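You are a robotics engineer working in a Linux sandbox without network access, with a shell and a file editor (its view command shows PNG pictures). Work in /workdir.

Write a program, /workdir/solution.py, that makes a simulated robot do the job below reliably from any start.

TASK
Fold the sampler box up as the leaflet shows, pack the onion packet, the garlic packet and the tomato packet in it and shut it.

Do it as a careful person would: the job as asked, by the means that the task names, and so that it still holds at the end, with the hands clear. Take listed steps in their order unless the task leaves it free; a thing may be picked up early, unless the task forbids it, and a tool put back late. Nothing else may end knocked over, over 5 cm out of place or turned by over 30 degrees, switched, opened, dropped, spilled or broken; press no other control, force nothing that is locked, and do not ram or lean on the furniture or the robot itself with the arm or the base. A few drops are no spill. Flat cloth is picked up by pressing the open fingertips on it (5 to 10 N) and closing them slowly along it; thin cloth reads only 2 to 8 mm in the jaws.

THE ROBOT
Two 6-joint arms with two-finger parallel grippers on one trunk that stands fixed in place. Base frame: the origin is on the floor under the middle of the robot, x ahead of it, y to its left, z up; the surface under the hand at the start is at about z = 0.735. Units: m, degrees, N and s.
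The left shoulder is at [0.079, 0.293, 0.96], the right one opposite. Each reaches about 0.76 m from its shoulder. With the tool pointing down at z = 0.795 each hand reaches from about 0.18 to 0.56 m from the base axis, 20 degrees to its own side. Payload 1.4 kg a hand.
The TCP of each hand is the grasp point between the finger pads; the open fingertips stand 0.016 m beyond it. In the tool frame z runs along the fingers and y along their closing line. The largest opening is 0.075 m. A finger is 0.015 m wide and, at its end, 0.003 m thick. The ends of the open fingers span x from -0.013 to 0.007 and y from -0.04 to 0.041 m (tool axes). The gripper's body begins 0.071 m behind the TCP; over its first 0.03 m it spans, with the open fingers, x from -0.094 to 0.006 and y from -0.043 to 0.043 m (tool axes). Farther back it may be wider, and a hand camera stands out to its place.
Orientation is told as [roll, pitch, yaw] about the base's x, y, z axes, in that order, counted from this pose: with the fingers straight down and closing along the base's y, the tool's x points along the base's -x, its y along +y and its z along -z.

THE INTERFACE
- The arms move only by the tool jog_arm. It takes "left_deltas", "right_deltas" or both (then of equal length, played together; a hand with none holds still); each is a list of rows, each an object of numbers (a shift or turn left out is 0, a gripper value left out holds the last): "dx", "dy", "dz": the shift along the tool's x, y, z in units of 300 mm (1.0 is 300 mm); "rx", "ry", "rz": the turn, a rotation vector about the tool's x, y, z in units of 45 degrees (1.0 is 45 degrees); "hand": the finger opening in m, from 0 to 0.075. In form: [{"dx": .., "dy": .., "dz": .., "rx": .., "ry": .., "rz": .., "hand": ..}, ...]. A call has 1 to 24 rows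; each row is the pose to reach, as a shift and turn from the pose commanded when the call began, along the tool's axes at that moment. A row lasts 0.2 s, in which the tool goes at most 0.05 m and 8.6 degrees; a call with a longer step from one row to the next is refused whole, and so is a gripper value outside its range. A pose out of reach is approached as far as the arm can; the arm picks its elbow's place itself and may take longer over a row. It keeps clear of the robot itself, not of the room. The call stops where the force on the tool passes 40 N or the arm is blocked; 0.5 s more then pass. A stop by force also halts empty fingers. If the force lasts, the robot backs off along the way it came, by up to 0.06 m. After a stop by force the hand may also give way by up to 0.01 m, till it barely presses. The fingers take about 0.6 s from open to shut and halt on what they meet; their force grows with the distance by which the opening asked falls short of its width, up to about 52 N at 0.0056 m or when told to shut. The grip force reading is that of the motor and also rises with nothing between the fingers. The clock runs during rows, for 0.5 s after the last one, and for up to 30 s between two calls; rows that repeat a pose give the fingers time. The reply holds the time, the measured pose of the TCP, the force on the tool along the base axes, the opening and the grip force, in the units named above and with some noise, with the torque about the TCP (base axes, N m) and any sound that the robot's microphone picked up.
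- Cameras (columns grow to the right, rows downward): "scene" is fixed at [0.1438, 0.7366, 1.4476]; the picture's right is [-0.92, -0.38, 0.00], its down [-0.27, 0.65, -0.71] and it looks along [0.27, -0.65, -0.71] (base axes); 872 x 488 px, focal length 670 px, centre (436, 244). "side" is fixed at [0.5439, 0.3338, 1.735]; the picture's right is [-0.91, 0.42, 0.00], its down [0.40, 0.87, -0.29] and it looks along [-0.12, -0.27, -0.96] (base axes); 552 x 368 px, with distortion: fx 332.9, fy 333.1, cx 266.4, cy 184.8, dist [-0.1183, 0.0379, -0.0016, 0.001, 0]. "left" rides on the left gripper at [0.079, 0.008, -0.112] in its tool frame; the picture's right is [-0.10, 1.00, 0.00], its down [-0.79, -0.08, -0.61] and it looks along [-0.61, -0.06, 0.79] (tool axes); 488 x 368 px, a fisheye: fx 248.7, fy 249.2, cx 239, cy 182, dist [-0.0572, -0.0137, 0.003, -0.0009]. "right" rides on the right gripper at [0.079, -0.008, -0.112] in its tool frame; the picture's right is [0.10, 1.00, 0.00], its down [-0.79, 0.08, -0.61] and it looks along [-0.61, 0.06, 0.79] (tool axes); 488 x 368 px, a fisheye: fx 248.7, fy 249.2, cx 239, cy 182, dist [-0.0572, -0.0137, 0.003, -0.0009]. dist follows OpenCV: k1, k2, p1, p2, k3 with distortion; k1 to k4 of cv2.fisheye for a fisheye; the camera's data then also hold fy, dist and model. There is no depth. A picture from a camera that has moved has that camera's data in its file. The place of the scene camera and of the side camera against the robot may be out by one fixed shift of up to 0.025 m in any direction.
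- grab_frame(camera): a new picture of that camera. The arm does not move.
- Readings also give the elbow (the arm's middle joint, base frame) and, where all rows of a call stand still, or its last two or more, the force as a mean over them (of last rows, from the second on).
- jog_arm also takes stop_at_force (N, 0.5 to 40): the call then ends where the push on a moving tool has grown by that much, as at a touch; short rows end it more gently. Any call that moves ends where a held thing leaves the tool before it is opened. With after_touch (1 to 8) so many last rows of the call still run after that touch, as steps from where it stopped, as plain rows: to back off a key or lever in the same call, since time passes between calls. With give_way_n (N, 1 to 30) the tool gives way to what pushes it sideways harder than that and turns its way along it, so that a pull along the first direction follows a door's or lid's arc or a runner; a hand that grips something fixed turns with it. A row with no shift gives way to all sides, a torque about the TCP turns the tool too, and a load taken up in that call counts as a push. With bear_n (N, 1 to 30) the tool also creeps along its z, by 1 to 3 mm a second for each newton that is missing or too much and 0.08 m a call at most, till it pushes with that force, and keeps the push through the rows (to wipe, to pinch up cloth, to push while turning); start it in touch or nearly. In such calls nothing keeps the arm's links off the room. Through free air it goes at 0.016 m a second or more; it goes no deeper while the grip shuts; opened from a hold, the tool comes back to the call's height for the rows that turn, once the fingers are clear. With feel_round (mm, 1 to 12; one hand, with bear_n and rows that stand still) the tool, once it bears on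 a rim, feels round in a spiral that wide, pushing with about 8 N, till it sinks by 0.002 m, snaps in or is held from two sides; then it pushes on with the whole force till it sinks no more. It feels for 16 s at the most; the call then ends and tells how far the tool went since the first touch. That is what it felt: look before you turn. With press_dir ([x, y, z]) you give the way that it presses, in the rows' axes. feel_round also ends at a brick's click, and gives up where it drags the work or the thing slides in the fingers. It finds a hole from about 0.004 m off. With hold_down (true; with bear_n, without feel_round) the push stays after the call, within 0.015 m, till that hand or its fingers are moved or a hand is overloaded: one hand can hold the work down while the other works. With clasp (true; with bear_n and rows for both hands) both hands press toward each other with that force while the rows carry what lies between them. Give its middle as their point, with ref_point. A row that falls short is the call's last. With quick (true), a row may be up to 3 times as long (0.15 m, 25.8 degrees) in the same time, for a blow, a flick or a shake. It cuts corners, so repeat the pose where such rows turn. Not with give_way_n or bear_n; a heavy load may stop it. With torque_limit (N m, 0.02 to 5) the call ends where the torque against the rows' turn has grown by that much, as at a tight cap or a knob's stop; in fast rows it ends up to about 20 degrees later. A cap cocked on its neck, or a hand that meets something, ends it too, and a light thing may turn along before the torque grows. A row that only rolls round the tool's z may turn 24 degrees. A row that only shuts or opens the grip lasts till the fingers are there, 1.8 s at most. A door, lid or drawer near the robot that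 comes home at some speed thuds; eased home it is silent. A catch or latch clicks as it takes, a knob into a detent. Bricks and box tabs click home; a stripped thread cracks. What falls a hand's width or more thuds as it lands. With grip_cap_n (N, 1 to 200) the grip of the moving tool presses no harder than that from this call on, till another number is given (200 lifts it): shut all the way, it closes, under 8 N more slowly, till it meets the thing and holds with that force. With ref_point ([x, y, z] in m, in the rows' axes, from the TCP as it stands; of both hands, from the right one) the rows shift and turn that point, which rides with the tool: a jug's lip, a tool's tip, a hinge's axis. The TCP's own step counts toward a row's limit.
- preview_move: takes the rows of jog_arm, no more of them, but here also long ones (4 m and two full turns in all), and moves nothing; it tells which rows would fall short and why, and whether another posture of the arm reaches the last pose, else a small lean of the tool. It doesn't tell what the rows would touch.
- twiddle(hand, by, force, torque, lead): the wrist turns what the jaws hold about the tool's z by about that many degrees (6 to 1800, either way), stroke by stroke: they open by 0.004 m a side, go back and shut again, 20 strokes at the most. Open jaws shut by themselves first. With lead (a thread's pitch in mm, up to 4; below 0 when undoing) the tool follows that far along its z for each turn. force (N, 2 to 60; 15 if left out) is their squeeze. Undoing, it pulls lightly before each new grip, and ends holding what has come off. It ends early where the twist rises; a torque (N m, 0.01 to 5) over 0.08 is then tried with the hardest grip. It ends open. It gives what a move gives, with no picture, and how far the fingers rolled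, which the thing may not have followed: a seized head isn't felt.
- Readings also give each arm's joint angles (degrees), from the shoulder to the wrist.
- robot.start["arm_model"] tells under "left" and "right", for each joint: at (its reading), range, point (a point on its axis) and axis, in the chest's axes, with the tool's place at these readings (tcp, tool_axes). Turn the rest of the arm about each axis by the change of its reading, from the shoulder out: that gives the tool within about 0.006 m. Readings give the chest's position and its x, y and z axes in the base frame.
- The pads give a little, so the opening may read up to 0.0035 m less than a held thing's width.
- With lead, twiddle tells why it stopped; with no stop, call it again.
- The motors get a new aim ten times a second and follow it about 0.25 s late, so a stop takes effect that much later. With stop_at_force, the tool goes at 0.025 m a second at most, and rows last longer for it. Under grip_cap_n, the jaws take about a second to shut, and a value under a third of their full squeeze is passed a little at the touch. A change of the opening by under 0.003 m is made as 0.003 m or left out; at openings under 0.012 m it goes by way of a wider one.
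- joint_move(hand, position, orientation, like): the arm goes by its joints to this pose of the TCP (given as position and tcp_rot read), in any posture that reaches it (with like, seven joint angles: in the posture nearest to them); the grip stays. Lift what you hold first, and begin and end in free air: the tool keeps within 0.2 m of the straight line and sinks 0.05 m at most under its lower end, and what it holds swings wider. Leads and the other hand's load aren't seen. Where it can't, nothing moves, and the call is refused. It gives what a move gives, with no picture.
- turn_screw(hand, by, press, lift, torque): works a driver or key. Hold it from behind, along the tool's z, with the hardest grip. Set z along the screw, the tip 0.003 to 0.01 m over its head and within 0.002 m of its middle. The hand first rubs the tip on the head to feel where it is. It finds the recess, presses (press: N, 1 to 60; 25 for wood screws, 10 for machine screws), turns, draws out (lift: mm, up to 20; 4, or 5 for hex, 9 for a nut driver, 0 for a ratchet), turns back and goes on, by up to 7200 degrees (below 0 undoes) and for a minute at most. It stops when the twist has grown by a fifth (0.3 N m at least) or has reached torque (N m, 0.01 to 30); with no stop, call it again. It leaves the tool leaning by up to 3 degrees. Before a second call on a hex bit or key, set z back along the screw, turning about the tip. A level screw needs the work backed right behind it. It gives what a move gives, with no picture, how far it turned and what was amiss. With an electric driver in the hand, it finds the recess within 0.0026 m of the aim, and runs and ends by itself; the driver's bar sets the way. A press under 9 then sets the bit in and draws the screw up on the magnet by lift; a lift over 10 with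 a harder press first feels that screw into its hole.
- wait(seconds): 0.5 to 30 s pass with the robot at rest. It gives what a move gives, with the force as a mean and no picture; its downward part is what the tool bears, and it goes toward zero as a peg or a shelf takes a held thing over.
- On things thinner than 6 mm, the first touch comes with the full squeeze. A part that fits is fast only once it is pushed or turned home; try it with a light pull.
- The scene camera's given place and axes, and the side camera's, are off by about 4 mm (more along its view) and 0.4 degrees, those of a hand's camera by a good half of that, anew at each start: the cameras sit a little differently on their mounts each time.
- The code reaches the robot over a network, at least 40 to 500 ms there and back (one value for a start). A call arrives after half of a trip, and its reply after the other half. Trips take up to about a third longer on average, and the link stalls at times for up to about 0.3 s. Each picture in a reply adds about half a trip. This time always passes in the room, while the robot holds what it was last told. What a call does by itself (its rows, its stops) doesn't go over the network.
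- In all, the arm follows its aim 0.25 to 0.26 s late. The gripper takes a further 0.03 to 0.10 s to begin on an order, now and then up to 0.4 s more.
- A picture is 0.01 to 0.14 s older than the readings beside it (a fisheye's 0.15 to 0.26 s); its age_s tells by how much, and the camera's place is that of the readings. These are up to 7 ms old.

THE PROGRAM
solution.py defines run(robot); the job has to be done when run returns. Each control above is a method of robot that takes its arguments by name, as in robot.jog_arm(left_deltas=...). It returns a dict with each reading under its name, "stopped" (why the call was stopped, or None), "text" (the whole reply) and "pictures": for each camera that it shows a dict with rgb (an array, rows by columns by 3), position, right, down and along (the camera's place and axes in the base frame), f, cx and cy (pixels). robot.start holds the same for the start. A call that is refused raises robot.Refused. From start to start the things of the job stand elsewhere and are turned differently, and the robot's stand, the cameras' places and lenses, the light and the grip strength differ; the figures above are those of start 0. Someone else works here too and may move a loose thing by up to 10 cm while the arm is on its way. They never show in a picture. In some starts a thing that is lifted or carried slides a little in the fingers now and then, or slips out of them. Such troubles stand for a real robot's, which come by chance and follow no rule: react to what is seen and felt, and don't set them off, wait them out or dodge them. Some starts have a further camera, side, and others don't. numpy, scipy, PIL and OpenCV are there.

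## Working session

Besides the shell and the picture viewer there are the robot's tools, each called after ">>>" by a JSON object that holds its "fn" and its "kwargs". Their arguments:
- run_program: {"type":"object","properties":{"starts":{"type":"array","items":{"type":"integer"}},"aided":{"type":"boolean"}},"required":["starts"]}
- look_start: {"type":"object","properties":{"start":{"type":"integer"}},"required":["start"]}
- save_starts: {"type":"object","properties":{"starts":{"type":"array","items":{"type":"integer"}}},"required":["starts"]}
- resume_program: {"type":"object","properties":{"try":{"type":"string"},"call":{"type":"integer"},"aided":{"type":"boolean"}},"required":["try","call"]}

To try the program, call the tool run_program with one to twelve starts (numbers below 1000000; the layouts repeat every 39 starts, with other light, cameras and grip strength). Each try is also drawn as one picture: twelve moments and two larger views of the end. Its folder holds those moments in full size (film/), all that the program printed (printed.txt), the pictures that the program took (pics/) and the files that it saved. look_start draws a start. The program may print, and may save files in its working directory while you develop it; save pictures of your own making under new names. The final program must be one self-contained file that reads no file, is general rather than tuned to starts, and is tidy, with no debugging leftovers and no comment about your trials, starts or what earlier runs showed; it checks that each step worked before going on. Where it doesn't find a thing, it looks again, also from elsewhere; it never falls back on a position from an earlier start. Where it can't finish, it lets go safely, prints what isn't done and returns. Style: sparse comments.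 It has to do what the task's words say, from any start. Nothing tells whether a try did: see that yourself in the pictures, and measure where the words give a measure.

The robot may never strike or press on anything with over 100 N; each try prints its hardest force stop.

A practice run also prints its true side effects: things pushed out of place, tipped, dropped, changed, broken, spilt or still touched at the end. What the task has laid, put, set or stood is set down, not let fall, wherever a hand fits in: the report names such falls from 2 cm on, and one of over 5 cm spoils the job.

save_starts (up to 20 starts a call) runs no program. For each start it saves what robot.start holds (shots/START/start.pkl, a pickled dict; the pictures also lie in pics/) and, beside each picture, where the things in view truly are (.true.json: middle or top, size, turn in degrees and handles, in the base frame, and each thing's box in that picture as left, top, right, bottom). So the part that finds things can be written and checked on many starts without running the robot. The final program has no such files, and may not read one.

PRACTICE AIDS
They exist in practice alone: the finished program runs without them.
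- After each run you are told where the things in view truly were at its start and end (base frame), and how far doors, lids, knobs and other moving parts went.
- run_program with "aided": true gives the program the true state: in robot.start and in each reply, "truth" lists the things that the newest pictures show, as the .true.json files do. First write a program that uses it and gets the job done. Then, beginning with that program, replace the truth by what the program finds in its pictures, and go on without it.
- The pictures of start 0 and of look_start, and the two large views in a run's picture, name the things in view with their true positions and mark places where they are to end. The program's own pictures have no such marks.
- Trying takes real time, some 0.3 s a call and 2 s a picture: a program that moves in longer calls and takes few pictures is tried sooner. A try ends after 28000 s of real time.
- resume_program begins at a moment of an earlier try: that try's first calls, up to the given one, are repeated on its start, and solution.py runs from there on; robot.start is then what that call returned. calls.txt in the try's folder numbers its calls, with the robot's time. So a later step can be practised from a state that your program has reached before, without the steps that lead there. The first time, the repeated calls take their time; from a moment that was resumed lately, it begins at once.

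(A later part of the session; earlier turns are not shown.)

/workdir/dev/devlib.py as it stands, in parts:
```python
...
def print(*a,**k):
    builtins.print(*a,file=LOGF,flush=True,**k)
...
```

View /workdir/pics/leaf.png

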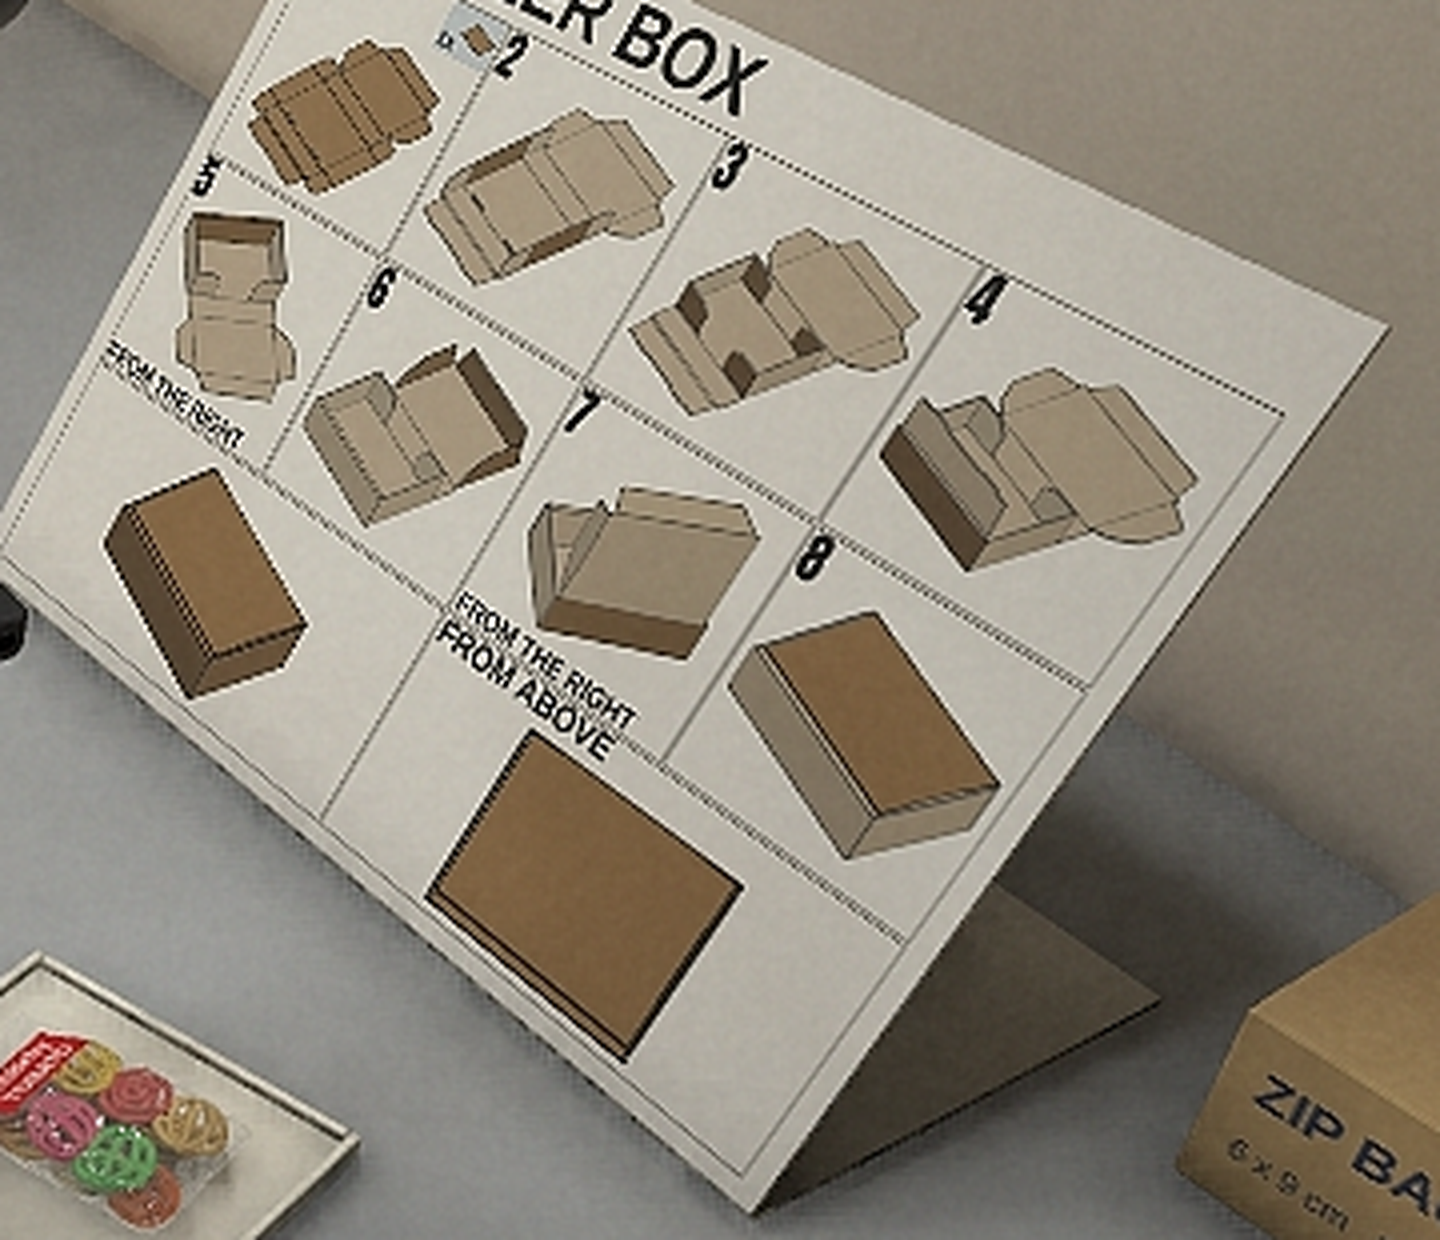

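```bash
cd /workdir; python3 - <<'E'
import json,glob
f=glob.glob('/workdir/shots/11/**/*scene.true.json',recursive=True)[0]
for t in json.load(open(f))['things']: 
    t={k:v for k,v in t.items() if k not in('box',)}
    print(json.dumps(t)[:330])
E
cat dev/lay.py; python3 dev/lay.py 2>&1 | tail -42
```

```text
{"name": "sampler box", "centre": [0.375, 0.141, 0.736], "size": [0.193, 0.138, 0.003], "yaw": -5.0, "tilt": 0, "foot_top_z": [0.735, 0.738]}
{"name": "onion packet", "centre": [0.541, -0.25, 0.751], "size": [0.052, 0.088, 0.02], "yaw": 141.0, "tilt": 0, "foot_top_z": [0.741, 0.761]}
{"name": "sampler box inside", "top": [0.375, 0.142, 0.738], "size": [0.166, 0.101], "yaw": -5.0}
{"name": "garlic packet", "centre": [0.47, -0.198, 0.751], "size": [0.052, 0.088, 0.02], "yaw": 144.0, "tilt": 0, "foot_top_z": [0.741, 0.761]}
{"name": "tomato packet", "centre": [0.398, -0.147, 0.751], "size": [0.052, 0.088, 0.02], "yaw": 147.0, "tilt": 0, "foot_top_z": [0.741, 0.761]}
{"name": "sampler box front wall", "centre": [0.367, 0.048, 0.736], "moves": "turns", "axis": [-1.0, 0.08, 0.0], "pivot": [0.369, 0.072, 0.736], "now": -0.0, "shut_open": [90.0, 0.0]}
{"name": "sampler box left side", "centre": [0.255, 0.151, 0.736], "moves": "turns", "axis": [0.08, 1.0, 0.0], "pivot": [0.278, 0.149, 0.736], "now": 0.0, "shut_open": [90.0, 0.0]}
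{"name": "sampler box left front ear", "centre": [0.247, 0.056, 0.736], "handles": [[0.255, 0.033, 0.736]], "moves": "turns", "axis": [-1.0, 0.08, 0.0], "pivot": [0.249, 0.085, 0.736], "now": -0.0, "shut_open": [90.0, 0.0]}
{"name": "sampler box wall top", "centre": [0.365, 0.021, 0.736], "moves": "turns", "axis": [-1.0, 0.08, 0.0], "pivot": [0.365, 0.025, 0.736], "now": -0.0, "shut_open": [90.0, 0.0]}
{"name": "sampler box inner wall", "centre": [0.362, -0.005, 0.736], "handles": [[0.361, -0.02, 0.736]], "moves": "turns", "axis": [-1.0, 0.08, 0.0], "pivot": [0.364, 0.018, 0.736], "now": 0.0, "shut_open": [90.0, 0.0]}
{"name": "sampler box back wall", "centre": [0.382, 0.233, 0.736], "moves": "turns", "axis": [1.0, -0.08, 0.0], "pivot": [0.38, 0.209, 0.736], "now": -0.0, "shut_open": [90.0, 0.0]}
{"name": "sampler box left back ear", "centre": [0.263, 0.242, 0.736], "handles": [[0.274, 0.262, 0.736]], "moves": "turns", "axis": [1.0, -0.08, 0.0], "pivot": [0.26, 0.216, 0.736], "now": 0.0, "shut_open": [90.0, 0.0]}
{"name": "sampler box right side", "centre": [0.494, 0.131, 0.736], "moves": "turns", "axis": [-0.08, -1.0, 0.0], "pivot": [0.471, 0.133, 0.736], "now": 0.0, "shut_open": [90.0, 0.0]}
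{"name": "sampler box right front ear", "centre": [0.486, 0.036, 0.736], "handles": [[0.48, 0.014, 0.736]], "moves": "turns", "axis": [-1.0, 0.08, 0.0], "pivot": [0.489, 0.065, 0.736], "now": -0.0, "shut_open": [90.0, 0.0]}
{"name": "sampler box right back ear", "centre": [0.502, 0.223, 0.736], "handles": [[0.499, 0.243, 0.736]], "moves": "turns", "axis": [1.0, -0.08, 0.0], "pivot": [0.5, 0.196, 0.736], "now": 0.0, "shut_open": [90.0, 0.0]}
{"name": "sampler box lid", "centre": [0.39, 0.32, 0.736], "moves": "turns", "axis": [1.0, -0.08, 0.0], "pivot": [0.384, 0.256, 0.736], "now": -0.0, "shut_open": [90.0, 0.0]}
from off import *
ims=[]
names=set()
for i in range(39):
    th=truth(i);st=start(i);arms={h:Arm(h,st) for h in HANDS}
    cam=Camera(st['pictures']['scene']);S=230
    X,Y=np.meshgrid(np.arange(1.0,-.0,-1/S),np.arange(.65,-.6,-1/S),indexing='ij')
    u=cam.project(np.stack([X,Y,X*0+TABLE],-1)).astype(np.float32)
    im=cv2.remap(cam.rgb,u[...,0],u[...,1],cv2.INTER_AREA)
    px=lambda P:np.int32(np.stack([(.65-P[...,1])*S,(1.0-P[...,0])*S],-1))
    b=th['sampler box'];B=Box.lying(*b['centre'][:2],b['yaw'])
    for n in NAMES: cv2.polylines(im,[px(carry(B.frames[n],PANELS[n].V))],True,(255,255,0),1)
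    t=th.get('packet tray')
    if t:
        V=carry(pose(rot(EZ,t['yaw']),t['centre']),np.array([[1,1,0],[1,-1,0],[-1,-1,0],[-1,1,0]])*np.array(t['size'])/2);cv2.polylines(im,[px(V)],True,(255,0,0),1)
    for y in (.3,-.3): cv2.circle(im,tuple(px(np.array([.06,y]))),int(.55*S),(0,255,0),1)
    cv2.putText(im,str(i),(3,14),0,.5,(255,255,255),1);ims.append(im);names|=set(th)
sheet(ims,7);print([n for n in names if 'sampler' not in n])
['tomato packet', 'packet tray', 'onion packet', 'garlic packet']
```

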